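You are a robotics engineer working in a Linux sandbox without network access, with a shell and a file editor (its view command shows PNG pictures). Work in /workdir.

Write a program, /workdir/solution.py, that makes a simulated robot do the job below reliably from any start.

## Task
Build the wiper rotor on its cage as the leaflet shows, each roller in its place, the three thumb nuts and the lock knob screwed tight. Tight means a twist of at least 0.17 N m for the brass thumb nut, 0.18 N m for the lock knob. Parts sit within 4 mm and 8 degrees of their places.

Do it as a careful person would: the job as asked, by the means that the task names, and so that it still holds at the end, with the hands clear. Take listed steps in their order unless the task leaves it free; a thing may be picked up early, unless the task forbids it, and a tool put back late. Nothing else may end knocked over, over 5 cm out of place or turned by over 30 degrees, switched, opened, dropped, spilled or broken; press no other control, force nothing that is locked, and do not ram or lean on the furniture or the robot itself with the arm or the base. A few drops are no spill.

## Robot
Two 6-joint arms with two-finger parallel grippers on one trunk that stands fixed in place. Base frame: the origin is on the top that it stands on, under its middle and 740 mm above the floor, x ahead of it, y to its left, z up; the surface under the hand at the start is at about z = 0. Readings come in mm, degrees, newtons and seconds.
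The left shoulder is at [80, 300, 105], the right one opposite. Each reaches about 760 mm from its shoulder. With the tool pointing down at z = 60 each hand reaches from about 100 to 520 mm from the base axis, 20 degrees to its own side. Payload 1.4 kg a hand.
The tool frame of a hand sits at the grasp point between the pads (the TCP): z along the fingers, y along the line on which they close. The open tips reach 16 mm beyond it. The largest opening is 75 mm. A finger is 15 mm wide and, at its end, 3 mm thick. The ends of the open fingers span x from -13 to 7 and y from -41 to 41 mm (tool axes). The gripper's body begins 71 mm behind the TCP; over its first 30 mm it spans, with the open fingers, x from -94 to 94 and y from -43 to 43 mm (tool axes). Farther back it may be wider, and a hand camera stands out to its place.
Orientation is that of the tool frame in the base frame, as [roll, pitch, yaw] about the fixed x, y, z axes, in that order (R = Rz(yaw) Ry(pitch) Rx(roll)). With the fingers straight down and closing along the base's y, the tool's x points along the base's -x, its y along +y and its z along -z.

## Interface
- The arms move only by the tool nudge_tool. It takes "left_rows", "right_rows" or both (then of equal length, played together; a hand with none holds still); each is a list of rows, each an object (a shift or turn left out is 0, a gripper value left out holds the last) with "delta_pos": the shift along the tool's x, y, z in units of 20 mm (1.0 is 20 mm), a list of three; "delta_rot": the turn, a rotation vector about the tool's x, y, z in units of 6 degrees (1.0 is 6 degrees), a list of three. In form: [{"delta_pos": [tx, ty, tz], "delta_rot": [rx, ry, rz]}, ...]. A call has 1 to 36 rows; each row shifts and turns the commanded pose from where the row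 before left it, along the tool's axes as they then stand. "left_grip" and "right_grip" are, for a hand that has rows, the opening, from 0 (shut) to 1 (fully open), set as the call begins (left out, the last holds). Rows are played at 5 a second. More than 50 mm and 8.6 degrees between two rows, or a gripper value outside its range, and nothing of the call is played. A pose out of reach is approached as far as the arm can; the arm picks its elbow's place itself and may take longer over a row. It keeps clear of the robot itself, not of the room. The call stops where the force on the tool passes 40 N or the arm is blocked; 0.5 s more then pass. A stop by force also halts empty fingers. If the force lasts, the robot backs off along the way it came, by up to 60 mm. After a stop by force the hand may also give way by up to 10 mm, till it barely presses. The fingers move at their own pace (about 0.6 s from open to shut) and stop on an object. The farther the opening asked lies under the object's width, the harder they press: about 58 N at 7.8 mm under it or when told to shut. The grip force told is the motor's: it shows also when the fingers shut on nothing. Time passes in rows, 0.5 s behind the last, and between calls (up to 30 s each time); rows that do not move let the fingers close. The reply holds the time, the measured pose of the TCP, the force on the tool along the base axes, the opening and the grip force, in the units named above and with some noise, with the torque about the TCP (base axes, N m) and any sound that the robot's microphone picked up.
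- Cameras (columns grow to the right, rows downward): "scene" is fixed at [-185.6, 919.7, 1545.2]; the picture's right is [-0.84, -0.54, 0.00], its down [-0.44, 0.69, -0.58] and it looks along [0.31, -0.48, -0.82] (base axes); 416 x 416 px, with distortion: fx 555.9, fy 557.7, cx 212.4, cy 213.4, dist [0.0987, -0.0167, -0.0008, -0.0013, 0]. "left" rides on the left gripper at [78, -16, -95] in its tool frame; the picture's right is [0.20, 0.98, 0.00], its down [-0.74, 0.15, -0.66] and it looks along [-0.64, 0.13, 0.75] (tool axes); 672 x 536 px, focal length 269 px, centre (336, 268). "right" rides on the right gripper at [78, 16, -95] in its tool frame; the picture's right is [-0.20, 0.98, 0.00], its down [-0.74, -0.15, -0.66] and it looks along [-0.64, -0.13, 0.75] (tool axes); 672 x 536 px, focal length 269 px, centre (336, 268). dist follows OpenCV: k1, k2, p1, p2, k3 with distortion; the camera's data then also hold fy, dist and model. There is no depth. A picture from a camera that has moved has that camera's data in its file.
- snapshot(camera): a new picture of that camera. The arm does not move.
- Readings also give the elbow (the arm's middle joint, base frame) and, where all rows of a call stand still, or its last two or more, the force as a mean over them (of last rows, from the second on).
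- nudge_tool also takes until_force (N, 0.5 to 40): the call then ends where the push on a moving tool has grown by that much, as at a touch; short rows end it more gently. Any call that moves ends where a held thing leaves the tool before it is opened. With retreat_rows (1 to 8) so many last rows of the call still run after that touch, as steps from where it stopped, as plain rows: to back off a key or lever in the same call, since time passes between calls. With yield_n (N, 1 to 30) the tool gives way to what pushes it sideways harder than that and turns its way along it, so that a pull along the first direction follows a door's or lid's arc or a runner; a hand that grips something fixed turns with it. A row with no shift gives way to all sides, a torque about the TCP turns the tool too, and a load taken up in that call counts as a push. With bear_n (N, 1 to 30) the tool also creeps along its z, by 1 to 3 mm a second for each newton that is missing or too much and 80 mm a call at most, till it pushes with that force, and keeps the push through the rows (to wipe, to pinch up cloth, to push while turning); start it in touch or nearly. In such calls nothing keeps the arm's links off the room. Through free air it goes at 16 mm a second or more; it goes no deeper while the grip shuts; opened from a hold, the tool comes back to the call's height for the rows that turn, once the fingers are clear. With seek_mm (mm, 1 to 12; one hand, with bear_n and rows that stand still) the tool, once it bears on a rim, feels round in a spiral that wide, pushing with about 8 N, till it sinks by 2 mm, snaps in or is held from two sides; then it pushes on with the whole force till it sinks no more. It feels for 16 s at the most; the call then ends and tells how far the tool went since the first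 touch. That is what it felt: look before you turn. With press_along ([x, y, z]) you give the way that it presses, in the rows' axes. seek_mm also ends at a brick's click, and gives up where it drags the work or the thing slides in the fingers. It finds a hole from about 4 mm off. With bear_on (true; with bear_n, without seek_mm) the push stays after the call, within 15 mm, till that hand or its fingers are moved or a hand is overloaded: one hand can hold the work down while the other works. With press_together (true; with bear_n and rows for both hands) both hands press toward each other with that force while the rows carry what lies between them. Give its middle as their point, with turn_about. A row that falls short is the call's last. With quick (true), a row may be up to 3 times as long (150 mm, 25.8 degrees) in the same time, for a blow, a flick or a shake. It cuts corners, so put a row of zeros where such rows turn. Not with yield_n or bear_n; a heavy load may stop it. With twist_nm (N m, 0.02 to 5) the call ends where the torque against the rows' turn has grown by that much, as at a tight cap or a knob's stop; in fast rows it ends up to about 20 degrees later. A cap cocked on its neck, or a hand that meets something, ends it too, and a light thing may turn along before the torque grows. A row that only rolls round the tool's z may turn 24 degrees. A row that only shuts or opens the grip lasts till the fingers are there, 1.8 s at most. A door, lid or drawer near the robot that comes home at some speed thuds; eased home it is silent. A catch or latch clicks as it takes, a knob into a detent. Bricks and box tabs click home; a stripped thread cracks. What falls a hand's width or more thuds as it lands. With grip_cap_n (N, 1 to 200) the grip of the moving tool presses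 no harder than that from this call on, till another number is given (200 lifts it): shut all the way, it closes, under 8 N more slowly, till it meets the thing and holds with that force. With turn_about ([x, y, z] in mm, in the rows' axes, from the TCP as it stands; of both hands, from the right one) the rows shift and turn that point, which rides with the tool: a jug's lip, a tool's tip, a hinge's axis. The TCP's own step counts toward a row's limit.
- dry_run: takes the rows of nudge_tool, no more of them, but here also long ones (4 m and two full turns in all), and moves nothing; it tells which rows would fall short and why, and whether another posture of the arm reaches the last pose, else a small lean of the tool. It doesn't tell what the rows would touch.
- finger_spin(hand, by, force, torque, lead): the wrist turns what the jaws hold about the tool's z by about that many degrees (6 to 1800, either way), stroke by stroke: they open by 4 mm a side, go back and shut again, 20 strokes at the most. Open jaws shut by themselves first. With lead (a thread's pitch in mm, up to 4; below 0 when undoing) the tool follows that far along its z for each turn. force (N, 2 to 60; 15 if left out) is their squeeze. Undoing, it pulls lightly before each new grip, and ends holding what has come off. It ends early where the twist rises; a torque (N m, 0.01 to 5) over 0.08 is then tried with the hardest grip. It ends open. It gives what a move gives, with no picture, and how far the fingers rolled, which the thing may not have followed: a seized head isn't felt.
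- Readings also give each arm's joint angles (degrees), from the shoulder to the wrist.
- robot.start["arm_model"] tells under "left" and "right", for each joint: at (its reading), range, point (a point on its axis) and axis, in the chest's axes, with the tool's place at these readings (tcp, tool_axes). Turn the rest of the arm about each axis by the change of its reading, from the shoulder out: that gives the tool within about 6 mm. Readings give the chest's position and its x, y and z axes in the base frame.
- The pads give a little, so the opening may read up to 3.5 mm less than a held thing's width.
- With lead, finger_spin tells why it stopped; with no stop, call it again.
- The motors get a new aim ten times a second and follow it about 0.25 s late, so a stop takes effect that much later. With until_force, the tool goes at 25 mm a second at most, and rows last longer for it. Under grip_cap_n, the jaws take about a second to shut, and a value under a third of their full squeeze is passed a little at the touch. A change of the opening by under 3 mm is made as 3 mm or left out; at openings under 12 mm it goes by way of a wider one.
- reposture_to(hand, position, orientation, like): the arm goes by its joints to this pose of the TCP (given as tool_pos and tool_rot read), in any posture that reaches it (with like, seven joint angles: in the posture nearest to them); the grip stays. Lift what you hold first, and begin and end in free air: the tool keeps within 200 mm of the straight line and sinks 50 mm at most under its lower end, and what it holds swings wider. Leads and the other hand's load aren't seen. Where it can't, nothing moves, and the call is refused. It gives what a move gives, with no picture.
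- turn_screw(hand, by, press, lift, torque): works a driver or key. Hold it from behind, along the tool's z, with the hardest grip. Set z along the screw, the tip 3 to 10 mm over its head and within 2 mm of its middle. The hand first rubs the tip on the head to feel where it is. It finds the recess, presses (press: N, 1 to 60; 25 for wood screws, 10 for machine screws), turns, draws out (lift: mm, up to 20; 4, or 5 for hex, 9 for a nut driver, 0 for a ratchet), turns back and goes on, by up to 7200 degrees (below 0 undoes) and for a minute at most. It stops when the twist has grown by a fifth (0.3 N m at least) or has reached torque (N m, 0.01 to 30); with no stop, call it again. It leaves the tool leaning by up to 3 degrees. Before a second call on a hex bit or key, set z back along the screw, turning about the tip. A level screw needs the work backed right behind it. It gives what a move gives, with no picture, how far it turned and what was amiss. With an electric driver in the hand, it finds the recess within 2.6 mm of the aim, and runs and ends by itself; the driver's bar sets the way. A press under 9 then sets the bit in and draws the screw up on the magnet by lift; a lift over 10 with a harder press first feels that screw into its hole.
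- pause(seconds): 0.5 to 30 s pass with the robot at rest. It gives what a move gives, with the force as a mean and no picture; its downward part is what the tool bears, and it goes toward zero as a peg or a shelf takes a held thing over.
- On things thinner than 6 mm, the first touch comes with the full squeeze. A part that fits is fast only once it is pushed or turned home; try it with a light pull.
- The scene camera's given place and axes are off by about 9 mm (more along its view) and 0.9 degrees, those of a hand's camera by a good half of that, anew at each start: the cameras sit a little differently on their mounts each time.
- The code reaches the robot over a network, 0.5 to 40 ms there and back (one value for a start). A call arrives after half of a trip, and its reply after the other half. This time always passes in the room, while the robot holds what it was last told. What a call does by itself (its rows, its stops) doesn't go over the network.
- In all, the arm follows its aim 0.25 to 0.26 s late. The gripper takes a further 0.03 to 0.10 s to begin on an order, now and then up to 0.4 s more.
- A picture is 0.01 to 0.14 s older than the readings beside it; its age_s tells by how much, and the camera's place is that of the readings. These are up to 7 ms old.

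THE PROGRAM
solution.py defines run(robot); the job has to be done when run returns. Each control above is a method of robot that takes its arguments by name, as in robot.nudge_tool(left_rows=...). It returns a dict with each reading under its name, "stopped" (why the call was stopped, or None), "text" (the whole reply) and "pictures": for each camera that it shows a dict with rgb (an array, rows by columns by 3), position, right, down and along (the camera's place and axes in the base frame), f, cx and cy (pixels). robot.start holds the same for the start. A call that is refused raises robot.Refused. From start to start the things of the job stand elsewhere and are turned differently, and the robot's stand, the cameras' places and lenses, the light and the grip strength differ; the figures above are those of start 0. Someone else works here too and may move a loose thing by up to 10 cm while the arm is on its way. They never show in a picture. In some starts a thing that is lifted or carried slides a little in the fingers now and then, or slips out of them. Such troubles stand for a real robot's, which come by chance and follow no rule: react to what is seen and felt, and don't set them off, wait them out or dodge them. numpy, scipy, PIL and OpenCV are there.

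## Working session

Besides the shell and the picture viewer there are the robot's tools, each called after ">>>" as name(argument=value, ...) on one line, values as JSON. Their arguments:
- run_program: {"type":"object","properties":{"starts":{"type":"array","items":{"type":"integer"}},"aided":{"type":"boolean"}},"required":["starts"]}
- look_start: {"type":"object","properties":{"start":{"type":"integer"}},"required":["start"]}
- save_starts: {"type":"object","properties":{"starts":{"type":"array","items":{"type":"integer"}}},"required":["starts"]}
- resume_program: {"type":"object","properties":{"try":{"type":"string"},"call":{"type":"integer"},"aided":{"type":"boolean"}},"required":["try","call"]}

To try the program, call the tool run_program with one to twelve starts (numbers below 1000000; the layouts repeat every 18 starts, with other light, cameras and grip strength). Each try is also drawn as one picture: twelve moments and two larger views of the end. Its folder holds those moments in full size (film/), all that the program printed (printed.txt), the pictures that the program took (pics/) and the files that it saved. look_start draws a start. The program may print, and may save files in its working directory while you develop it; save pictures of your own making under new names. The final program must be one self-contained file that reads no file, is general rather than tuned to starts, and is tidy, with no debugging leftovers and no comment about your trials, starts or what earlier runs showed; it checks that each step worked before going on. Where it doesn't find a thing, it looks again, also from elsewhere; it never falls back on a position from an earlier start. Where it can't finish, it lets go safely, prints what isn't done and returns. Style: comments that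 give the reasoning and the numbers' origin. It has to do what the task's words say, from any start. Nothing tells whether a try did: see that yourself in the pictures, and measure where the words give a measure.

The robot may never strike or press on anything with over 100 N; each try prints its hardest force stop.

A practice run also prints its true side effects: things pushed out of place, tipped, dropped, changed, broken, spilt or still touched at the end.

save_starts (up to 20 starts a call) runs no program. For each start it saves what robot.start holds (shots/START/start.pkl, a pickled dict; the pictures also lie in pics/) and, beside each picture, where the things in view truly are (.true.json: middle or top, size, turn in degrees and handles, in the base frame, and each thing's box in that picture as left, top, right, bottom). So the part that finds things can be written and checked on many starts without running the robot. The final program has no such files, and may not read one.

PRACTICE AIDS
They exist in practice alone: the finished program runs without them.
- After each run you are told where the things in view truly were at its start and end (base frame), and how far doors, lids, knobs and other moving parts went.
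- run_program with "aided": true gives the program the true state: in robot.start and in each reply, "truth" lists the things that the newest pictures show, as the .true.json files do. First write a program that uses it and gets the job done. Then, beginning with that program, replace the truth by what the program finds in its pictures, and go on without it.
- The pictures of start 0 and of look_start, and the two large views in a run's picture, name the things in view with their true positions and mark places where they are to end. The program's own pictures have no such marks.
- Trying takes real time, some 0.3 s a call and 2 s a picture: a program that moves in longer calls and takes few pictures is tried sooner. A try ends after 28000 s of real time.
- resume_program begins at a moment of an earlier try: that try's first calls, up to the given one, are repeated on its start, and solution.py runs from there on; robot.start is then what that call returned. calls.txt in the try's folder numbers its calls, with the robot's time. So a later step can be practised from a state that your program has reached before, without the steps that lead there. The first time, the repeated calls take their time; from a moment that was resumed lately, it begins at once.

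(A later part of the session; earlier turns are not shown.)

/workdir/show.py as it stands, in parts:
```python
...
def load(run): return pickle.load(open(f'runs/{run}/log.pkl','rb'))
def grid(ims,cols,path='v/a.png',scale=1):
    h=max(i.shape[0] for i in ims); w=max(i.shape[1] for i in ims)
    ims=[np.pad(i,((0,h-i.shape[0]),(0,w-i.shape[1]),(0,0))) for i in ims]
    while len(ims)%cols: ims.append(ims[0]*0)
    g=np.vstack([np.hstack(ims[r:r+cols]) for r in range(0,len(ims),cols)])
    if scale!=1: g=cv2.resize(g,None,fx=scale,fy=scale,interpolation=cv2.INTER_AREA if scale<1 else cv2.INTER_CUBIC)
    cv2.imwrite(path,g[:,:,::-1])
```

>>> run_program(starts=[0])

```text
start 0: the program ran to its end; ended at 67 s after 71 calls; force stops 0; side effects: none; picture: runs/006_start0/film.png
truly, at the start (base frame, mm): long roller middle [256.0, 218.0, 21.0], turned 140.0 degrees; short roller middle [345.0, 316.0, 11.0], turned 153.0 degrees; medium roller middle [330.0, 409.0, 16.0], turned 103.0 degrees; short roller middle [213.0, -44.0, 11.0], turned 20.0 degrees; long roller middle [301.0, 263.0, 21.0], turned -12.0 degrees; medium roller middle [132.0, 189.0, 16.0], turned 154.0 degrees; guide ring middle [394.0, -294.0, 15.0], turned -66.0 degrees; medium roller middle [231.0, 34.0, 16.0], turned 15.0 degrees; short roller middle [461.0, 159.0, 11.0], turned 16.0 degrees; medium roller middle [264.0, -26.0, 16.0], turned -12.0 degrees; short roller middle [461.0, 39.0, 11.0], turned 15.0 degrees; long roller middle [400.0, 37.0, 21.0], turned -132.0 degrees; drive spider middle [312.0, -516.0, 37.0], turned 174.0 degrees; spreader disc middle [163.0, -189.0, 7.0], turned -171.0 degrees; hex coupling middle [492.0, -68.0, 10.0], turned 35.0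 degrees; brass thumb nut middle [578.0, -365.0, 7.0], turned 165.0 degrees
truly, at the end (base frame, mm): long roller middle [256.0, 218.0, 21.0], turned 140.0 degrees; short roller middle [345.0, 316.0, 11.0], turned 153.0 degrees; medium roller middle [330.0, 409.0, 16.0], turned 103.0 degrees; short roller middle [213.0, -44.0, 11.0], turned 20.0 degrees; long roller middle [301.0, 263.0, 21.0], turned -12.0 degrees; medium roller middle [132.0, 189.0, 16.0], turned 154.0 degrees; guide ring middle [394.0, -294.0, 15.0], turned -66.0 degrees; medium roller middle [231.0, 34.0, 16.0], turned 15.0 degrees; short roller middle [461.0, 159.0, 11.0], turned 16.0 degrees; medium roller middle [264.0, -26.0, 16.0], turned -12.0 degrees; short roller middle [461.0, 39.0, 11.0], turned 15.0 degrees; long roller middle [400.0, 37.0, 21.0], turned -132.0 degrees; drive spider middle [312.0, -516.0, 37.0], turned 174.0 degrees; spreader disc middle [163.0, -189.0, 7.0], turned -171.0 degrees; hex coupling middle [492.0, -68.0, 10.0], turned 35.0 degrees; brass thumb nut middle [578.0, -365.0, 7.0], turned 165.0 degrees
rce: [-1.7, -0.3, -0.1]
left_ft_torque: [-0.01, 0.0, 0.0]
left_finger_gap: 75.1
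left_grip_force: 0.2
left_joint angles: [0.4, 25.8, 0.0, 77.3, 78.4, 89.8, 0.5]
left_elbow: [195.0, 299.0, 343.0]
right_tool_pos: [428.7, -419.9, 23.9]
right_tool_rot: [-179.8, 30.0, 170.4]
right_contact_force: [-0.6, -0.5, -0.1]
right_ft_torque: [0.02, 0.01, -0.02]
right_finger_gap: 0.0
right_grip_force: 44.3
right_joint angles: [-19.0, 12.9, 0.0, 116.3, 21.2, 85.5, -8.1]
right_elbow: [134.1, -325.9, 361.9]
right joints allow a turn about the tool's z of: [130.0, -110.0]
chest position: [-0.0, -0.0, 105.1]
chest axes: [[1.0, 0.0, 0.0], [0.0, 1.0, 0.0], [0.0, 0.0, 1.0]]
stopped in row 4 (right hand): the force on the tool changed by as much as was asked; the commanded pose now lies on the row's line, as far along as the tool got
0 [-0.1 -0.2 -0.3] [-0.69, 0.14, 0.19]
0 [-0.1 -0.2 -0.3] [-0.37, 0.13, 0.59]
-1 [-0.1 -0.1 -0.2] [0.22, -0.38, 0.79]
-2 [ 0.   0.1 -0.3] [-0.43, -0.09, 1.88]
-4 [ 0.   0.  -0.5] [-1.03, -0.06, 4.14]
-6 [ 0.   0.  -0.6] [-1.2, -0.26, 5.22]
-8 [ 0.   0.1 -0.8] [-1.65, 0.22, 6.51]
-6 [ 0.   0.  -0.6] [-1.0, -0.01, 3.93]
-4 [ 0.   0.  -0.5] [-0.35, -0.16, 2.43]
-2 [ 0.   0.  -0.3] [-0.3, -0.07, 0.92]
0 [ 0.   0.  -0.2] [-0.03, 0.13, 0.06]
2 [-0.2  0.1  0. ] [-0.07, 0.04, -0.45]
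4 [-0.2 -0.1  1.3] [-0.11, 0.19, -0.63]
6 [ 0.3 -0.3  3. ] [0.31, -0.32, -0.25]
10 [-0.4  0.1  5.9] [-0.22, 0.37, -0.53]
20 [-0.3  0.1 15.9] [-0.32, 0.26, -0.42]
t 62.2 right n 1 want [ 428.7 -419.9   29.9] err [ 2.1 -0.7  2.9] [-0.2 -0.4 -0.1] q [-19.   12.1 115.1  22.6  85.5  -8.1] F [-0.6, 0.0, 1.0] T [0.02, 0.03, -0.01] gap 0.0
['t: 64.7', 'right_tool_pos: [429.5, -420.6, 23.2]', 'right_tool_rot: [-179.8, 30.2, 170.3]', 'right_contact_force: [-1.3, -0.4, 5.4]', 'right_mean force: [-1.21, 0.32, 4.97]', 'right_ft_torque: [0.05, 0.07, 0.01]', 'right_finger_gap: 0.0', 'right_grip_force: 44.7', 'right_joint angles: [-19.1, 13.0, 0.0, 116.4, 20.7, 85.5, -8.2]', 'right_elbow: [135.0, -326.1, 362.0]', "right joints allow a turn about the tool's z of: [130.0, -110.0]", 'chest position: [-0.0, -0.0, 105.1]', 'chest axes: [[1.0, 0.0, 0.0001], [0.0, 1.0, -0.0001], [-0.0001, 0.0001, 1.0]]']
[ 0.8 -0.7 -0.7] [-0.95, 0.35, 5.29]
t 66.7 right n 2 want [ 428.7 -419.9   73.9] err [ -0.8   0.5 -10.6] [0.2 0.5 0.1] q [-19.    9.7 110.5  30.4  85.5  -8.1] F [0.9, 0.1, -0.7] T [-0.03, -0.03, 0.01] gap 0.0
{'stopped': None, 'text': 'every row is in reach', 'every row is in reach': '', 'pictures': {}}
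```

```bash
cd /workdir; head -24 runs/006_start0/printed.txt | cut -c1-250
```

```text
axis 0
[[ 0.   0.5  1.   1.5  2.   3.   4.   3.5  3.   2.5  2.   1.   0.  -1.   0. ]
 [ 0.   0.2  0.2  0.4  0.4  1.1  2.8  2.8  2.7  2.7  2.7  1.6  0.9 -1.  -0.9]
 [ 0.9  0.9  0.9  0.5  0.6  0.4 -0.1 -0.1 -0.3 -0.3 -0.3 -0.4  0.   0.3  0.2]
 [-1.3 -1.1 -1.  -1.1 -1.  -0.3  0.4  0.4  0.6  0.5  0.5 -1.3 -1.2 -1.5 -1.4]]
axis 1
[[ 0.   0.5  1.   1.5  2.   3.   4.   3.5  3.   2.5  2.   1.   0.  -1.   0. ]
 [-0.9 -0.6 -0.7 -0.6 -0.1  0.   0.2  0.2  0.   0.1 -0.1 -0.2 -0.3 -0.8 -0.6]
 [ 0.1  0.7  0.5  0.8  1.   2.   2.5  2.5  1.9  2.   1.7  1.   0.6 -0.4  1. ]
 [-1.4 -1.2 -1.3 -1.3 -1.3 -1.1 -1.2 -1.2 -1.2 -1.2 -1.2 -1.1 -1.1 -1.2 -0.7]]
axis 2
[[ 0.   0.5  1.   1.5  2.   3.   4.   3.5  3.   2.5  2.   1.   0.  -1.   0. ]
 [-0.7 -0.1 -0.1 -0.2 -0.2  0.3  0.2  0.2  0.1  0.1  0.  -0.1  0.   0.5  0.4]
 [-0.1 -0.3 -0.3 -0.3 -0.4 -0.1 -0.4 -0.4 -0.5 -0.5 -0.5 -0.5  0.1  0.  -0.2]
 [-1.1  0.4  0.4  0.5  0.5  2.7  4.2  4.2  4.2  4.2  3.8  3.2  1.8 -0.6 -0.7]]
t 36.0 right n 5 want [ 430. -420.   60.] err [ 1.  -1.   2.2] [-0.2 -0.2  0.3] q [-19.1  10.2 110.3  29.6  85.5  -8.2] F [-0.6, -0.1, 0.2] T [0.01, 0.07, 0.04] gap 0.0
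   !! stopped in row 30 (right hand): the force on the tool changed by as much as was asked; the commanded pose now lies on the row's line, as far along as the tool got ["stopped in row 30 (right hand): the force on the tool changed by as much as was
   !! stopped in row 4 (right hand): the force on the tool changed by as much as was asked; the commanded pose now lies on the row's line, as far along as the tool got ["stopped in row 4 (right hand): the force on the tool changed by as much as was a
t 43.9 right n 40 want [ 430. -420.    0.] err [-1.3  0.1 23.9] [-0.2  0.   0.3] q [-19.   12.9 116.3  21.2  85.5  -8.1] F [-0.6, -0.5, -0.1] T [0.02, 0.01, -0.02] gap 0.0
t: 43.9
left_tool_pos: [396.9, 296.8, 106.8]
left_tool_rot: [-179.8, -1.5, -179.9]
left_contact_force: [-1.7, -0.3, -0.1]
left_ft_torque: [-0.01, 0.0, 0.0]
```

```bash
cd /workdir; ls; cat lib0.py; cat show.py; cat an1.py; cat an2.py
```

```text
an1.py
an2.py
an3.py
an4.py
an5.py
an6.py
exp.py
kin.py
lib0.py
pics
runs
shots
show.py
solution.py
start0
v
import numpy as np, pickle, cv2
from scipy.spatial.transform import Rotation as Rot
np.set_printoptions(precision=1,suppress=True,linewidth=200)
def Rx(a):
    c,s=np.cos(np.radians(a)),np.sin(np.radians(a)); return np.array([[1,0,0],[0,c,-s],[0,s,c]])
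def Ry(a):
    c,s=np.cos(np.radians(a)),np.sin(np.radians(a)); return np.array([[c,0,s],[0,1,0],[-s,0,c]])
def Rz(a):
    c,s=np.cos(np.radians(a)),np.sin(np.radians(a)); return np.array([[c,-s,0],[s,c,0],[0,0,1]])
def rvec(R): return np.degrees(cv2.Rodrigues(R)[0].ravel())
def rmat(v): return cv2.Rodrigues(np.radians(np.asarray(v,float)))[0]
SIDE={'left':1,'right':-1}
LO=np.array([-148,-88,2,-88,2,-118.]); HI=np.array([173,118,175,88,178,118.])
def down(yaw=0,pitch=0,roll=0):
    return Rz(yaw)@Ry(-pitch)@Rz(roll)@np.diag([-1,1,-1.])
def fk(h,q,full=False):
    s=SIDE[h]
    R1=Rz(-s*q[0]); p1=np.array([60,300*s,105.]); p2=p1+R1@[20,0,0]
    R2=R1@Ry(q[1]); p3=p2+R2@[0,0,264]
    R3=R2@Ry(q[2]-90); p4=p3+R3@[245,0,60]
    R4=R3@Ry(q[3]); p5=p4+R4@[74,0,0]
    R5=R4@Rz(s*(q[4]-90)); R6=R5@Rx(-s*q[5])
    p=p5+R6@[166.3,0,-44]; R=R6@Ry(90)
    if full: return p,R,(p1,p2,p3,p4,p5),(R1,R2,R3,R4,R5,R6)
    return p,R
def ik(h,p,R):
    s=SIDE[h]; R6=R@Ry(-90)
    w=p-R6@[166.3,0,-44]-[60,300*s,105]
    a1=np.degrees(np.arctan2(w[1],w[0]))
    M=Rz(-a1)@R6
    a5=np.degrees(np.arcsin(np.clip(M[1,0],-1,1))); tot=np.degrees(np.arctan2(-M[2,0],M[0,0]))
    a6=np.degrees(np.arctan2(-M[1,2],M[1,1]))
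    r=np.hypot(w[0],w[1])-20-74*np.cos(np.radians(tot)); z=w[2]+74*np.sin(np.radians(tot))
    L1,L2=264,np.hypot(245,60); d=np.hypot(r,z)
    c=(L1*L1+L2*L2-d*d)/(2*L1*L2)
    if abs(c)>1: return None,-99
    inner=np.degrees(np.arccos(c)); q3=180-inner+np.degrees(np.arctan2(60,245))
    q2=90-np.degrees(np.arctan2(z,r))-np.degrees(np.arccos((L1*L1+d*d-L2*L2)/(2*L1*d)))
    q=np.array([-s*a1,q2,q3,tot-q2-(q3-90),90+s*a5,-s*a6])
    return q,min((q-LO).min(),(HI-q).min())
def pose(r,h):
    return np.array(r[h+'_tool_pos'],float),Rot.from_euler('xyz',r[h+'_tool_rot'],degrees=True).as_matrix()
def joints(r,h): return np.array(r[h+'_joint angles'])[[0,1,3,4,5,6]]
def rows_path(p0,R0,path):
    rows=[]
    for p,R in path:
        rows.append({'delta_pos':[float(x) for x in R0.T@(p-p0)/20],'delta_rot':[float(x) for x in rvec(R0.T@R)/6]})
        p0,R0=p,R
    return rows
def line(p0,R0,p1,R1,step=30,rstep=6):
    rv=rvec(R0.T@R1)
    n=int(max(1,np.ceil(np.linalg.norm(p1-p0)/step),np.ceil(np.linalg.norm(rv)/rstep)))
    return [(p0+(p1-p0)*i/n,R0@rmat(rv*i/n)) for i in range(1,n+1)]
def jline(h,q0,q1,step=35,rstep=7):
    for n in range(1,200):
        P=[fk(h,q0+(q1-q0)*i/n) for i in range(n+1)]
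        if all(np.linalg.norm(a[0]-b[0])<step and np.linalg.norm(rvec(a[1].T@b[1]))<rstep for a,b in zip(P,P[1:])): return P[1:]
class Dev:
    def __init__(s,robot):
        s.robot=robot; s.r=robot.start; s.cmd={h:pose(s.r,h) for h in SIDE}; s.log=[]; s.n=0
    def play(s,h,path,grip=None,quiet=False,**k):
        if grip is not None: k[h+'_grip']=grip
        for i in range(0,len(path),36):
            part=path[i:i+36]
            s.r=r=s.robot.nudge_tool(**{h+'_rows':rows_path(*s.cmd[h],part)},**k)
            s.cmd[h]=part[-1]
            extra=[l for l in r['text'].split('\n') if not l.startswith(('left_','right_','t:','chest')) and 'joints allow' not in l]
            if extra or r['stopped']: print('   !!',r['stopped'],extra)
        pm,Rm=pose(r,h); p,R=s.cmd[h]
        if not quiet: print('t',r['t'],h,'n',len(path),'want',p,'err',pm-p,rvec(Rm@R.T),'q',joints(r,h),'F',r[h+'_contact_force'],'T',r[h+'_ft_torque'],'gap',r[h+'_finger_gap'])
        return r
    def go(s,h,p,R=None,step=30,rstep=6,**k):
        R=s.cmd[h][1] if R is None else R
        return s.play(h,line(*s.cmd[h],np.array(p,float),R,step,rstep),**k)
    def goj(s,h,p,R,**k):
        q1,m=ik(h,np.array(p,float),R)
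        if m<0: print('unreachable',p,q1,m); return None
        return s.play(h,jline(h,ik(h,*s.cmd[h])[0],q1),**k)
    def goq(s,h,q,**k):
        return s.play(h,jline(h,ik(h,*s.cmd[h])[0],np.array(q,float)),**k)
    def snap(s,c,tag=''):
        r=s.robot.snapshot(camera=c); pic=r['pictures'][c]
        s.log.append(dict(cam=c,tag=tag,pic=pic,r={k:v for k,v in s.r.items() if k!='pictures'},truth=r.get('truth'),cmd=dict(s.cmd)))
        return pic
    def save(s):
        pickle.dump(s.log,open('log.pkl','wb'))
import sys,pickle,cv2,numpy as np
def load(run): return pickle.load(open(f'runs/{run}/log.pkl','rb'))
def grid(ims,cols,path='v/a.png',scale=1):
    h=max(i.shape[0] for i in ims); w=max(i.shape[1] for i in ims)
    ims=[np.pad(i,((0,h-i.shape[0]),(0,w-i.shape[1]),(0,0))) for i in ims]
    while len(ims)%cols: ims.append(ims[0]*0)
    g=np.vstack([np.hstack(ims[r:r+cols]) for r in range(0,len(ims),cols)])
    if scale!=1: g=cv2.resize(g,None,fx=scale,fy=scale,interpolation=cv2.INTER_AREA if scale<1 else cv2.INTER_CUBIC)
    cv2.imwrite(path,g[:,:,::-1])
from show import *
from lib0 import *
from scipy.optimize import least_squares
def feats(rgb):
    f=cv2.GaussianBlur(rgb.astype(np.float32),(0,0),0.7)+4
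    g=(f[...,1]>1.2*f[...,0])&(f[...,1]>1.03*f[...,2])&(f[...,1]>40)
    t=np.median(f[g],axis=0)
    L=np.log(f/t*np.array([72,118,92],np.float32))
    return L[...,0]-L[...,1],L[...,2]-L[...,1],L[...,1]-np.log(118),t
def blobs(m,amin=15):
    n,lab,st,c=cv2.connectedComponentsWithStats(m.astype(np.uint8))
    return [(c[i],st[i,4]) for i in range(1,n) if st[i,4]>=amin]
def mount(l):
    p,R=pose(l['r'],l['cam']); pic=l['pic']
    return R.T@(pic['position']-p), np.array([pic['right'],pic['down'],pic['along']])@R
if __name__=='__main__':
    for s in range(3):
        L=load(f'005_start{s}')
        for h in ('right','left'):
            C=[l for l in L if l['tag']=='cal' and l['cam']==h]
            c0=np.mean([mount(l)[0] for l in C],0); M0=Rot.from_matrix([mount(l)[1] for l in C]).mean().as_matrix()
            D=[]
            jig=np.array([(375,-70),(385,15),(375,-170)][s])
            for l in C:
                u,v,lg,t=feats(l['pic']['rgb'])
                D.append((joints(l['r'],h),[np.array([b[0] for b in blobs(m)]).reshape(-1,2) for m in ((u>.85)&(abs(v)<.35),(v<-.8)&(u>.05)&(u<.45)&(lg>.2),(v>.35)&(u<-.3))]))
            blue=[t['centre'] for l in L for t in l['truth'] if t['name']=='hex coupling'][0]
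            def res(x,raw=False):
                out=[]
                for q,B in D:
                    p,R=fk(h,q+x[:6]); c=p+R@(c0+x[6:9]); Rc=rmat(x[9:12])@M0@R.T
                    for P,b in zip((np.r_[x[12:14],8],np.r_[x[14:16],8],np.array(blue)),B):
                        w=Rc@(P-c); uv=w[:2]/w[2]*269.4+[335.5,267.5]
                        e=b-uv if len(b) else np.array([[60.,60]])
                        out.append(e[np.argmin(np.hypot(*e.T))])
                out=np.array(out)
                if raw: return out
                return np.r_[out.ravel(),x[:6]/3,x[6:9]/5,x[9:12]/.5]
            x=np.r_[np.zeros(12),jig+[-30,52],jig+[-30,-52]]
            for fs in (15,6,2,1):
                x=least_squares(res,x,loss='cauchy',f_scale=fs,max_nfev=20,bounds=(np.r_[[-4]*6,x[6:]-25],np.r_[[4]*6,x[6:]+25])).x
            e=np.hypot(*res(x,True).T)
            print(s,h,c0,x,'med',np.percentile(e,[25,50,75]),np.hypot(*(x[12:14]-x[14:16])))
            pickle.dump((x,c0,M0),open(f'v/cal{s}{h}.pkl','wb'))
from an1 import *
import sys
def circle(c,r,n):
    a=(np.arange(n)+.5)*2*np.pi/n; return np.c_[c[0]+r*np.cos(a),c[1]+r*np.sin(a),np.full(n,c[2])],np.c_[-np.sin(a),np.cos(a),0*a]
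def seg(a,b,n):
    t=(np.arange(n)+1)/(n+1); a=np.array(a,float);b=np.array(b,float)
    return a+t[:,None]*(b-a),np.tile((b-a)/np.linalg.norm(b-a),(n,1))
def sides(c,r,z0,z1,eye,n):
    d=eye[:2]-c[:2]; a=np.arctan2(d[1],d[0]); b=np.arccos(min(1,r/max(1e-6,np.hypot(*d))))
    return [seg([c[0]+r*np.cos(k),c[1]+r*np.sin(k),z0],[c[0]+r*np.cos(k),c[1]+r*np.sin(k),z1],n) for k in (a+b,a-b)]
def hidden(P,eye,cyl):
    cyl=np.array(cyl); d=eye-P; o=P[:,None,:2]-cyl[None,:,:2]
    A=(d[:,:2]**2).sum(1)[:,None]+1e-9; B=(o*d[:,None,:2]).sum(2); C=(o**2).sum(2)-cyl[:,2]**2
    D=B*B-A*C; s=np.sqrt(np.maximum(D,0)); t0=(-B-s)/A; t1=(-B+s)/A
    dz=d[:,2:3]+1e-9; u0=(cyl[:,3]-P[:,2:3])/dz; u1=(cyl[:,4]-P[:,2:3])/dz
    lo=np.maximum(np.maximum(t0,np.minimum(u0,u1)),0); hi=np.minimum(np.minimum(t1,np.maximum(u0,u1)),1)
    return ((D>0)&(hi>lo)).any(1)
DIM=dict(dx0=0,dy0=0,dx120=0,dy120=0,dx240=0,dy240=0,px0=-85,px1=75,py=75,pz=8,dr=62,dR=9,lx0=-80,lx1=-64,ly=45,ro=47,ri=28,rz=14,rr=38,rR=4,rtop=156,tR=3,ttop=170,R=10,bore=4.5,f=269.4,k1=0)
def model(D,jig,parts,eye):
    E=[]; names=[]; Rj=Rz(jig[2]); o=np.r_[jig[:2],0]; W=lambda p:o+Rj@np.array(p,float); cyl=[]
    def add(n,e): E.append(e); names.extend([n]*len(e[0]))
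    c=[(D['px0'],-D['py']),(D['px1'],-D['py']),(D['px1'],D['py']),(D['px0'],D['py'])]
    for i in range(4): add('plate',seg(W([*c[i],D['pz']]),W([*c[(i+1)%4],D['pz']]),24))
    c=[(D['lx0'],-D['ly']),(D['lx1'],-D['ly']),(D['lx1'],D['ly']),(D['lx0'],D['ly'])]
    for i in range(4): add('label',seg(W([*c[i],D['pz']]),W([*c[(i+1)%4],D['pz']]),14 if i%2 else 3))
    add('ro',circle(W([0,0,D['rz']]),D['ro'],48)); add('ri',circle(W([0,0,D['rz']]),D['ri'],32))
    for a in (0,120,240):
        u=Rz(a)[:,0]; add('dot',circle(W(u*D['dr']+[D['dx%d'%a],D['dy%d'%a],D['pz']]),D['dR'],16)); c=W(u*D['rr'])
        for e in sides(c,D['rR'],20,D['rtop'],eye,16): add('rod',e)
        for e in sides(c,D['tR'],D['rtop'],D['ttop'],eye,3): add('tip',e)
        add('tiptop',circle(c+[0,0,D['ttop']],D['tR']-.7,8))
        add('shoulder',circle(c+[0,0,D['rtop']],D['rR'],10))
        cyl+=[[*c[:2],D['rR']-.3,0,D['rtop']-.3],[*c[:2],D['tR']-.3,0,D['ttop']-.3],[*W(Rz(a+60)[:,0]*52)[:2],9,0,19]]
    for (x,y,h) in parts:
        c=np.array([x,y,0.]); add('top',circle(c+[0,0,h],D['R'],16)); add('bore',circle(c+[0,0,h],D['bore'],8))
        for e in sides(c,D['R'],2,h,eye,5): add('side',e)
        cyl.append([x,y,D['R']-.3,0,h-.3])
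    return np.vstack([e[0] for e in E]),np.vstack([e[1] for e in E]),np.array(names),cyl
def proj(P,c,Rc,D):
    w=(P-c)@Rc.T; x=w[:,:2]/np.maximum(w[:,2:],1); x=x*(1+D['k1']*(x**2).sum(1,keepdims=True)); return x*D['f']+[335.5,267.5],w[:,2]
def measure(img,uv,n,L):
    t=np.arange(-L-1,L+1.01,.5); tg=n[:,::-1]*[1,-1]
    pr=0
    for k in (-.7,0,.7):
        g=(uv[:,None]+t[None,:,None]*n[:,None]+k*tg[:,None]).astype(np.float32)
        pr=pr+cv2.remap(img,g[...,0],g[...,1],cv2.INTER_CUBIC,borderMode=cv2.BORDER_REPLICATE)/3
    m=np.linalg.norm(pr[:,2:]-pr[:,:-2],axis=2); t=t[1:-1]
    pk=(m[:,1:-1]>=m[:,2:])&(m[:,1:-1]>=m[:,:-2]); sc=pk*np.minimum(m[:,1:-1],40)*np.exp(-.5*(t[1:-1]/(.6*L))**2)
    i=sc.argmax(1)+1; k=np.arange(len(i)); a,b,c=m[k,i-1],m[k,i],m[k,i+1]
    off=t[i]+.25*(a-c)/np.minimum(a-2*b+c,-1e-6)
    return off,np.where(sc.max(1)>0,b,0)
def gmask(C):
    g=np.array([l['pic']['rgb'].max(2) for l in C]); m=(np.percentile(np.abs(np.diff(np.array([feats(l['pic']['rgb'])[0] for l in C]),axis=0)),80,axis=0)<.13)&(np.median(g,0)<90)
    m=cv2.morphologyEx(m.astype(np.uint8),cv2.MORPH_CLOSE,np.ones((5,5),np.uint8)); m[:200]=0
    return cv2.dilate(m,np.ones((9,9),np.uint8))>0
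def edges(V,D,jig,parts,L):
    P,T,N,cyl=model(D,jig,parts,V['c']); uv,z=proj(P,V['c'],V['R'],D); tg=proj(P+T*.1,V['c'],V['R'],D)[0]-uv
    n=tg[:,::-1]*[1,-1]/(np.linalg.norm(tg,axis=1,keepdims=True)+1e-9)
    ok=(z>30)&(uv>4).all(1)&(uv<[667,531]).all(1)&(np.linalg.norm(P-V['c'],axis=1)<520)
    ok[ok]=~V['mask'][uv[ok,1].astype(int),uv[ok,0].astype(int)]
    ok[ok]=~hidden(P[ok],V['c'],cyl)
    i=np.flatnonzero(ok); off,m=measure(V['img'],uv[i],n[i],L); g=m>9
    V['i']=i[g]; V['n']=n[i][g]; V['e']=(uv[i]+off[:,None]*n[i])[g]; V['w']=np.minimum(1,m[g]/30); V['N']=N[i][g]; V['uv']=uv[i]
    return P
def posefit(V,D,jig,parts,Ls):
    for L in Ls:
        P=edges(V,D,jig,parts,L)[V['i']]
        def res(x): return V['w']*((proj(P,V['c']+x[:3],rmat(x[3:])@V['R'],D)[0]-V['e'])*V['n']).sum(1)
        x=least_squares(lambda x:np.r_[res(x),x[:3]/3,x[3:]],np.zeros(6),loss='cauchy',f_scale=L/4,max_nfev=8).x
        V['c']=V['c']+x[:3]; V['R']=rmat(x[3:])@V['R']
    V['res']=res(x*0)
def draw(V,k=2):
    im=cv2.resize(V['img'].astype(np.uint8),None,fx=k,fy=k,interpolation=cv2.INTER_CUBIC)
    for p in V['uv']: cv2.circle(im,tuple(np.round((p+.5)*k-.5).astype(int).tolist()),1,(255,0,255),-1)
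    return im
def views(s,h):
    L=load(f'005_start{s}'); C=[l for l in L if l['tag']=='cal' and l['cam']==h]
    x,c0,M0=pickle.load(open(f'v/cal{s}{h}.pkl','rb')); mask=gmask(C); Vs=[]
    for l in C:
        q=joints(l['r'],h); p,R=fk(h,q+x[:6]); Vs.append(dict(img=l['pic']['rgb'].astype(np.float32),mask=mask,c=p+R@(c0+x[6:9]),R=rmat(x[9:12])@M0@R.T,q=q,r=l['r'],h=h,cmd=l['cmd'][h]))
    parts=sorted({(t['centre'][0],t['centre'][1],t['size'][2]) for l in L for t in l['truth'] if 'roller' in t['name']})
    m=(x[12:14]+x[14:16])/2; d=x[12:14]-x[14:16]; yaw=np.degrees(np.arctan2(d[1],d[0]))-90
    return Vs,np.r_[m+31*Rz(yaw)[:2,0],yaw],np.array(parts)
if __name__=='__main__':
    Vs,jig,parts=views(0,'right'); print(jig)
    ims=[]
    for i in (3,10,2,9):
        posefit(Vs[i],DIM,jig,parts,(4,3,2)); ims.append(draw(Vs[i])[:660])
    grid(ims[:2],1)
```

```bash
cd /workdir; cat an5.py; cat an6.py; cat exp.py; ls runs runs/006_start0 shots/0 shots/0/pics
```

```text
from an1 import *
np.set_printoptions(precision=2)
def grav(h,q):
    p,R,P,Rs=fk(h,q,True); s=SIDE[h]
    ms=[(1.2,(P[1]+P[2])/2),(1.0,(P[2]+P[3])/2),(.45,(P[3]+P[4])/2),(.4,P[4]),(.7,p+R@[-40,0,-90])]
    ax=[np.array([0,0,-s]),Rs[0][:,1],Rs[0][:,1],Rs[0][:,1],s*Rs[3][:,2],-s*Rs[4][:,0]]; pt=[P[0],P[1],P[2],P[3],P[4],P[4]]
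    first=[0,0,1,2,3,4]
    return np.array([sum(ax[j]@np.cross(c-pt[j],[0,0,-9.81*m]) for m,c in ms[first[j]:])/1000 for j in range(6)])
def perr(h,q,V,c0,M0):
    p,R=fk(h,q); return np.r_[p+R@c0-V['c'],rvec(M0@R.T@V['R'].T)]
if __name__=='__main__':
  for s in (0,1,2):
    for h in ('right','left'):
        Vs=pickle.load(open(f'v/poses{s}{h}.pkl','rb')); x0,c0,M0=pickle.load(open(f'v/cal{s}{h}.pkl','rb'))
        for V in Vs: V['g']=grav(h,V['q']); V['W']=np.linalg.cholesky(np.linalg.inv(4*V['cov']+np.diag([.3]*3+[.02]*3))).T
        def res(x): return np.r_[np.concatenate([V['W']@perr(h,V['q']+x[:6]+x[12:]*V['g'],V,c0+x[6:9],rmat(x[9:12])@M0) for V in Vs]),x[:6]/3,x[6:9]/5,x[9:12]/.5,x[12:]/2]
        x=least_squares(res,np.zeros(18),loss='soft_l1').x; print(s,h,x)
        E=[]
        for i,V in enumerate(Vs):
            f=lambda y:V['W']@perr(h,V['q']+x[:6]+x[12:]*V['g']+y,V,c0+x[6:9],rmat(x[9:12])@M0)
            y=least_squares(lambda y:np.r_[f(y),y/2],np.zeros(6)).x; E.append(y)
            if s==1 and h=='right': print(i,y,'g',V['g'][1:],'dq',(V['q']-Vs[i-1]['q']).round(0).astype(int),'%.2f'%V['rms'])
        print('  sd',np.std(E,0))
from an5 import *
for s in (0,1,2):
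    for h in ('right','left'):
        Vs=pickle.load(open(f'v/poses{s}{h}.pkl','rb')); x0,c0,M0=pickle.load(open(f'v/cal{s}{h}.pkl','rb'))
        for i,V in enumerate(Vs):
            V['g']=grav(h,V['q']); V['W']=np.linalg.cholesky(np.linalg.inv(4*V['cov']+np.diag([.1]*3+[.003]*3))).T
            V['d']=np.sign(V['q']-Vs[i-1]['q'])
            if i%8==6: V['d']=-np.sign([4,-3,-3,-3,5,8.])
            if i%8==7: V['d']=np.sign([4,-3,-3,-3,5,8.])
        Vs=[V for V in Vs if V['rms']<.24]; qm=np.mean([V['q'] for V in Vs],0)
        print(s,h,len(Vs))
        for name in ('const','grav','dir','scale','base','grav dir','grav dir scale','grav dir base','grav dir sgn'):
            on=np.array([k in name for k in ('grav','dir','scale','base','sgn')]).repeat(6)
            def err(x,V):
                y=np.zeros(30); y[on]=x[12:]
                p,R=fk(h,V['q']+x[:6]+y[:6]*V['g']+y[6:12]*V['d']+y[12:18]*(V['q']-qm)/100+y[24:30]*np.tanh(V['g']/.02)); B=rmat(y[21:24]); b=np.array([60,300*SIDE[h],0]); p=b+B@(p-b)+y[18:21]*3; R=B@R
                return np.r_[p+R@(c0+x[6:9])-V['c'],rvec(rmat(x[9:12])@M0@R.T@V['R'].T)]
            def res(x): return np.r_[np.concatenate([V['W']@err(x,V) for V in Vs]),x[:6]/3,x[6:9]/5,x[9:12]/.5,x[12:]/2]
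            o=least_squares(res,np.zeros(12+on.sum()),loss='soft_l1',max_nfev=25); E=np.array([err(o.x,V) for V in Vs])
            print('   %-16s'%name,round(o.cost),np.median(abs(E),0)*1.48,o.x[:9] if name=='grav dir' else '',o.x[12:])
def run(robot):
    d=Dev(robot); h='right'
    d.go(h,[390,-300,145],down(0,3),quiet=True)
    d.go(h,[400,-420,200],down(-10,30),quiet=True)
    def show(r,p0): print('  %.1f'%r['t'],pose(r,h)[0]-p0,np.array(r[h+'_contact_force']),end='')
    for ax in range(3):
        p0=d.cmd[h][0].copy(); print('axis',ax); out=[]
        for k in (0,.5,1,1.5,2,3,4,3.5,3,2.5,2,1,0,-1,0):
            r=d.go(h,p0+np.eye(3)[ax]*k,quiet=True); out.append((k,*(pose(r,h)[0]-p0)))
        print(np.array(out).T)
    r=d.go(h,[430,-420,60],down(-10,30),grip=0)
    r=d.go(h,[430,-420,0],step=1.5,until_force=5); print(r['text'])
    p0=pose(r,h)[0]; d.cmd[h]=pose(r,h)
    for k in (0,0,-1,-2,-4,-6,-8,-6,-4,-2,0,2,4,6,10,20):
        r=d.play(h,line(*d.cmd[h],p0+[0,0,k],d.cmd[h][1])+[(p0+[0,0,k],d.cmd[h][1])]*2,quiet=True); print(k,pose(r,h)[0]-p0,r[h+'_mean force'])
    r=d.go(h,p0+[0,0,6]); R=d.cmd[h][1]
    r=robot.nudge_tool(right_rows=[{}]*10,bear_n=6,press_along=[float(v) for v in R.T@[0,0,-1]]); print([l for l in r['text'].split('\n') if not l.startswith('left')])
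    r=robot.nudge_tool(right_rows=[{}]*3); print(pose(r,h)[0]-p0,r[h+'_mean force'])
    d.cmd[h]=pose(r,h); d.go(h,p0+[0,0,50])
    r=robot.dry_run(right_rows=[{'delta_pos':[0,0,-1]}]); print(r)
runs:
002_start0
003_start0
004_start0
004_start1
004_start2
004_start3
005_start0
005_start1
005_start2
006_start0

runs/006_start0:
calls.txt
film
film.png
pics
printed.txt
solution.py

shots/0:
pics
start.pkl

shots/0/pics:
000_left.json
000_left.png
000_left.true.json
000_right.json
000_right.png
000_right.true.json
000_scene.json
000_scene.png
000_scene.true.json
```

```bash
cd /workdir; ls runs/003_start0/pics runs/004_start0 runs/004_start0/pics | head -80; cat shots/0/pics/000_scene.true.json | head -c 3000; cat an4.py
```

```text
runs/003_start0/pics:
000_left.json
000_left.png
000_right.json
000_right.png
000_scene.json
000_scene.png
003_left.json
003_left.png
005_left.json
005_left.png
008_left.json
008_left.png
010_left.json
010_left.png
012_left.json
012_left.png
014_left.json
014_left.png
017_left.json
017_left.png
020_right.json
020_right.png
022_right.json
022_right.png
025_right.json
025_right.png
027_right.json
027_right.png

runs/004_start0:
calls.txt
film
film.png
log.pkl
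pics
printed.txt
solution.py

runs/004_start0/pics:
000_left.json
000_left.png
000_right.json
000_right.png
000_scene.json
000_scene.png
005_scene.json
005_scene.png
007_left.json
007_left.png
009_left.json
009_left.png
011_left.json
011_left.png
015_left.json
015_left.png
017_left.json
017_left.png
020_left.json
020_left.png
022_left.json
022_left.png
024_left.json
024_left.png
029_right.json
029_right.png
032_right.json
032_right.png
034_right.json
034_right.png
036_right.json
036_right.png
039_right.json
039_right.png
041_scene.json
041_scene.png
{"time_s": 0.0, "things": [{"name": "long roller", "centre": [256.0, 218.0, 21.0], "size": [20.0, 20.0, 42.0], "yaw": 140.0, "tilt": 0, "foot_top_z": [0.0, 42.0], "box": [219, 274, 225, 286]}, {"name": "short roller", "centre": [345.0, 316.0, 11.0], "size": [20.0, 20.0, 22.0], "yaw": 153.0, "tilt": 0, "foot_top_z": [0.0, 22.0], "box": [177, 287, 184, 296]}, {"name": "medium roller", "centre": [330.0, 409.0, 16.0], "size": [20.0, 20.0, 32.0], "yaw": 103.0, "tilt": 0, "foot_top_z": [0.0, 32.0], "box": [163, 312, 170, 323]}, {"name": "short roller", "centre": [213.0, -44.0, 11.0], "size": [20.0, 20.0, 22.0], "yaw": 20.0, "tilt": 0, "foot_top_z": [0.0, 22.0], "box": [272, 224, 279, 233]}, {"name": "long roller", "centre": [301.0, 263.0, 21.0], "size": [20.0, 20.0, 42.0], "yaw": -12.0, "tilt": 0, "foot_top_z": [0.0, 42.0], "box": [199, 278, 205, 290]}, {"name": "medium roller", "centre": [132.0, 189.0, 16.0], "size": [20.0, 20.0, 32.0], "yaw": 154.0, "tilt": 0, "foot_top_z": [0.0, 32.0], "box": [259, 287, 265, 297]}, {"name": "guide ring", "centre": [394.0, -294.0, 15.0], "size": [100.0, 100.0, 8.0], "yaw": -66.0, "tilt": 12, "foot_top_z": [-4.0, 33.0], "box": [251, 146, 279, 168]}, {"name": "medium roller", "centre": [231.0, 34.0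, 16.0], "size": [20.0, 20.0, 32.0], "yaw": 15.0, "tilt": 0, "foot_top_z": [0.0, 32.0], "box": [255, 237, 263, 248]}, {"name": "short roller", "centre": [461.0, 159.0, 11.0], "size": [20.0, 20.0, 22.0], "yaw": 16.0, "tilt": 0, "foot_top_z": [0.0, 22.0], "box": [176, 234, 182, 242]}, {"name": "medium roller", "centre": [264.0, -26.0, 16.0], "size": [20.0, 20.0, 32.0], "yaw": -12.0, "tilt": 0, "foot_top_z": [0.0, 32.0], "box": [256, 219, 263, 230]}, {"name": "short roller", "centre": [461.0, 39.0, 11.0], "size": [20.0, 20.0, 22.0], "yaw": 15.0, "tilt": 0, "foot_top_z": [0.0, 22.0], "box": [195, 209, 202, 216]}, {"name": "long roller", "centre": [400.0, 37.0, 21.0], "size": [20.0, 20.0, 42.0], "yaw": -132.0, "tilt": 0, "foot_top_z": [0.0, 42.0], "box": [212, 213, 217, 219]}, {"name": "drive spider", "centre": [312.0, -516.0, 37.0], "size": [89.0, 79.0, 73.0], "yaw": 174.0, "tilt": 0, "foot_top_z": [0.0, 73.0], "box": [298, 123, 320, 141]}, {"name": "spreader disc", "centre": [163.0, -189.0, 7.0], "size": [56.0, 56.0, 13.0], "yaw": -171.0, "tilt": 0, "foot_top_z": [0.0, 13.0], "box": [300, 200, 317, 213]}, {"name": "hex coupling", "centre": [492.0, -68.0, 10.0], "size": [24.0, 28.0, 20.0], "yaw": 35.0, "tilt": 0, "foot_top_z": [0.0, 20.0], "box": [204, 183, 212, 193]}, {"name": "brass thumb nut", "centre": [578.0, -365.0, 7.0], "size": [22.0, 22.0, 14.0], "yaw": 165.0, "tilt": 0, "foot_top_z": [0.0, 14.0], "box": [229, 123, 235, 129]}]}from an3 import *
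s=int(sys.argv[1])
for h in ('right','left'):
    D=dict(DIM); D.update(px0=-79.8,px1=74.4,py=84.9,pz=10,lx0=-77.4,lx1=-66.1,ly=42.8,rr=40,ttop=175,rtop=157.5,ro=49.9,ri=28.9,rz=18,bore=4.4,dx0=.8,dy0=.8,dx120=.25,dy120=1.3,dx240=.2,dy240=.5,R=9.95)
    if h=='left': D.update(Dr)
    Vs,jig,parts=views(s,h); parts0=parts.copy()
    if h=='left': jig=jr.copy(); D['f']=269.4; D['k1']=0
    keys=[]
    jig=np.array([375,-70+100*(0,1,-1)[s],0.])
    for V in Vs: posefit(V,D,jig,parts,(8,6,4))
    for L in (6,6,5,5,4,4,3,3,3,3,2,2,2,2,2,2,1.5,1.5):
        r,n=ba(Vs,D,jig,parts,parts0,keys,L)
    print(s,h,np.median(abs(r)),jig,{k:round(float(v),2 if k!='k1' else 4) for k,v in D.items() if k in keys+['f','k1']})
    print({str(k):round(float(np.median(abs(r[n==k]))),2) for k in set(n)})
    print(np.array([V['rms'] for V in Vs]))
    if s==0 and h=='right': grid([draw(Vs[i])[:660] for i in (3,10)],1)
    Dr=D; jr=jig
    pickle.dump([{k:V[k] for k in ('c','R','q','r','cov','rms','cmd')} for V in Vs],open(f'v/poses{s}{h}.pkl','wb'))
```

View /workdir/start0/pics/000_scene.png

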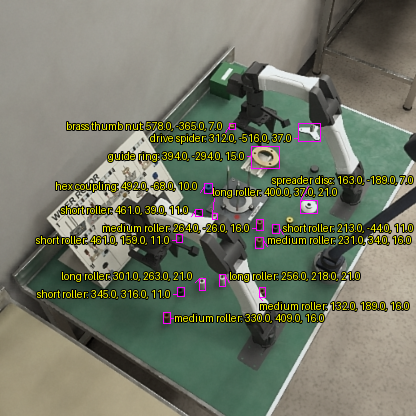

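```bash
cd /workdir; export OMP_NUM_THREADS=1; python3 -c "
from show import *
L=load('004_start0')
print([(i,l['cam'],l['tag']) for i,l in enumerate(L)])
S=[l['pic']['rgb'] for l in L if l['tag']=='survey']
grid([S[1],S[2],S[6],S[7]],2)
"
```

```text
[(0, 'scene', 'raised'), (1, 'left', 'leaf'), (2, 'left', 'leaf'), (3, 'left', 'leaf'), (4, 'left', 'survey'), (5, 'left', 'survey'), (6, 'left', 'survey'), (7, 'left', 'survey'), (8, 'left', 'survey'), (9, 'right', 'survey'), (10, 'right', 'survey'), (11, 'right', 'survey'), (12, 'right', 'survey'), (13, 'right', 'survey'), (14, 'scene', 'away')]
```

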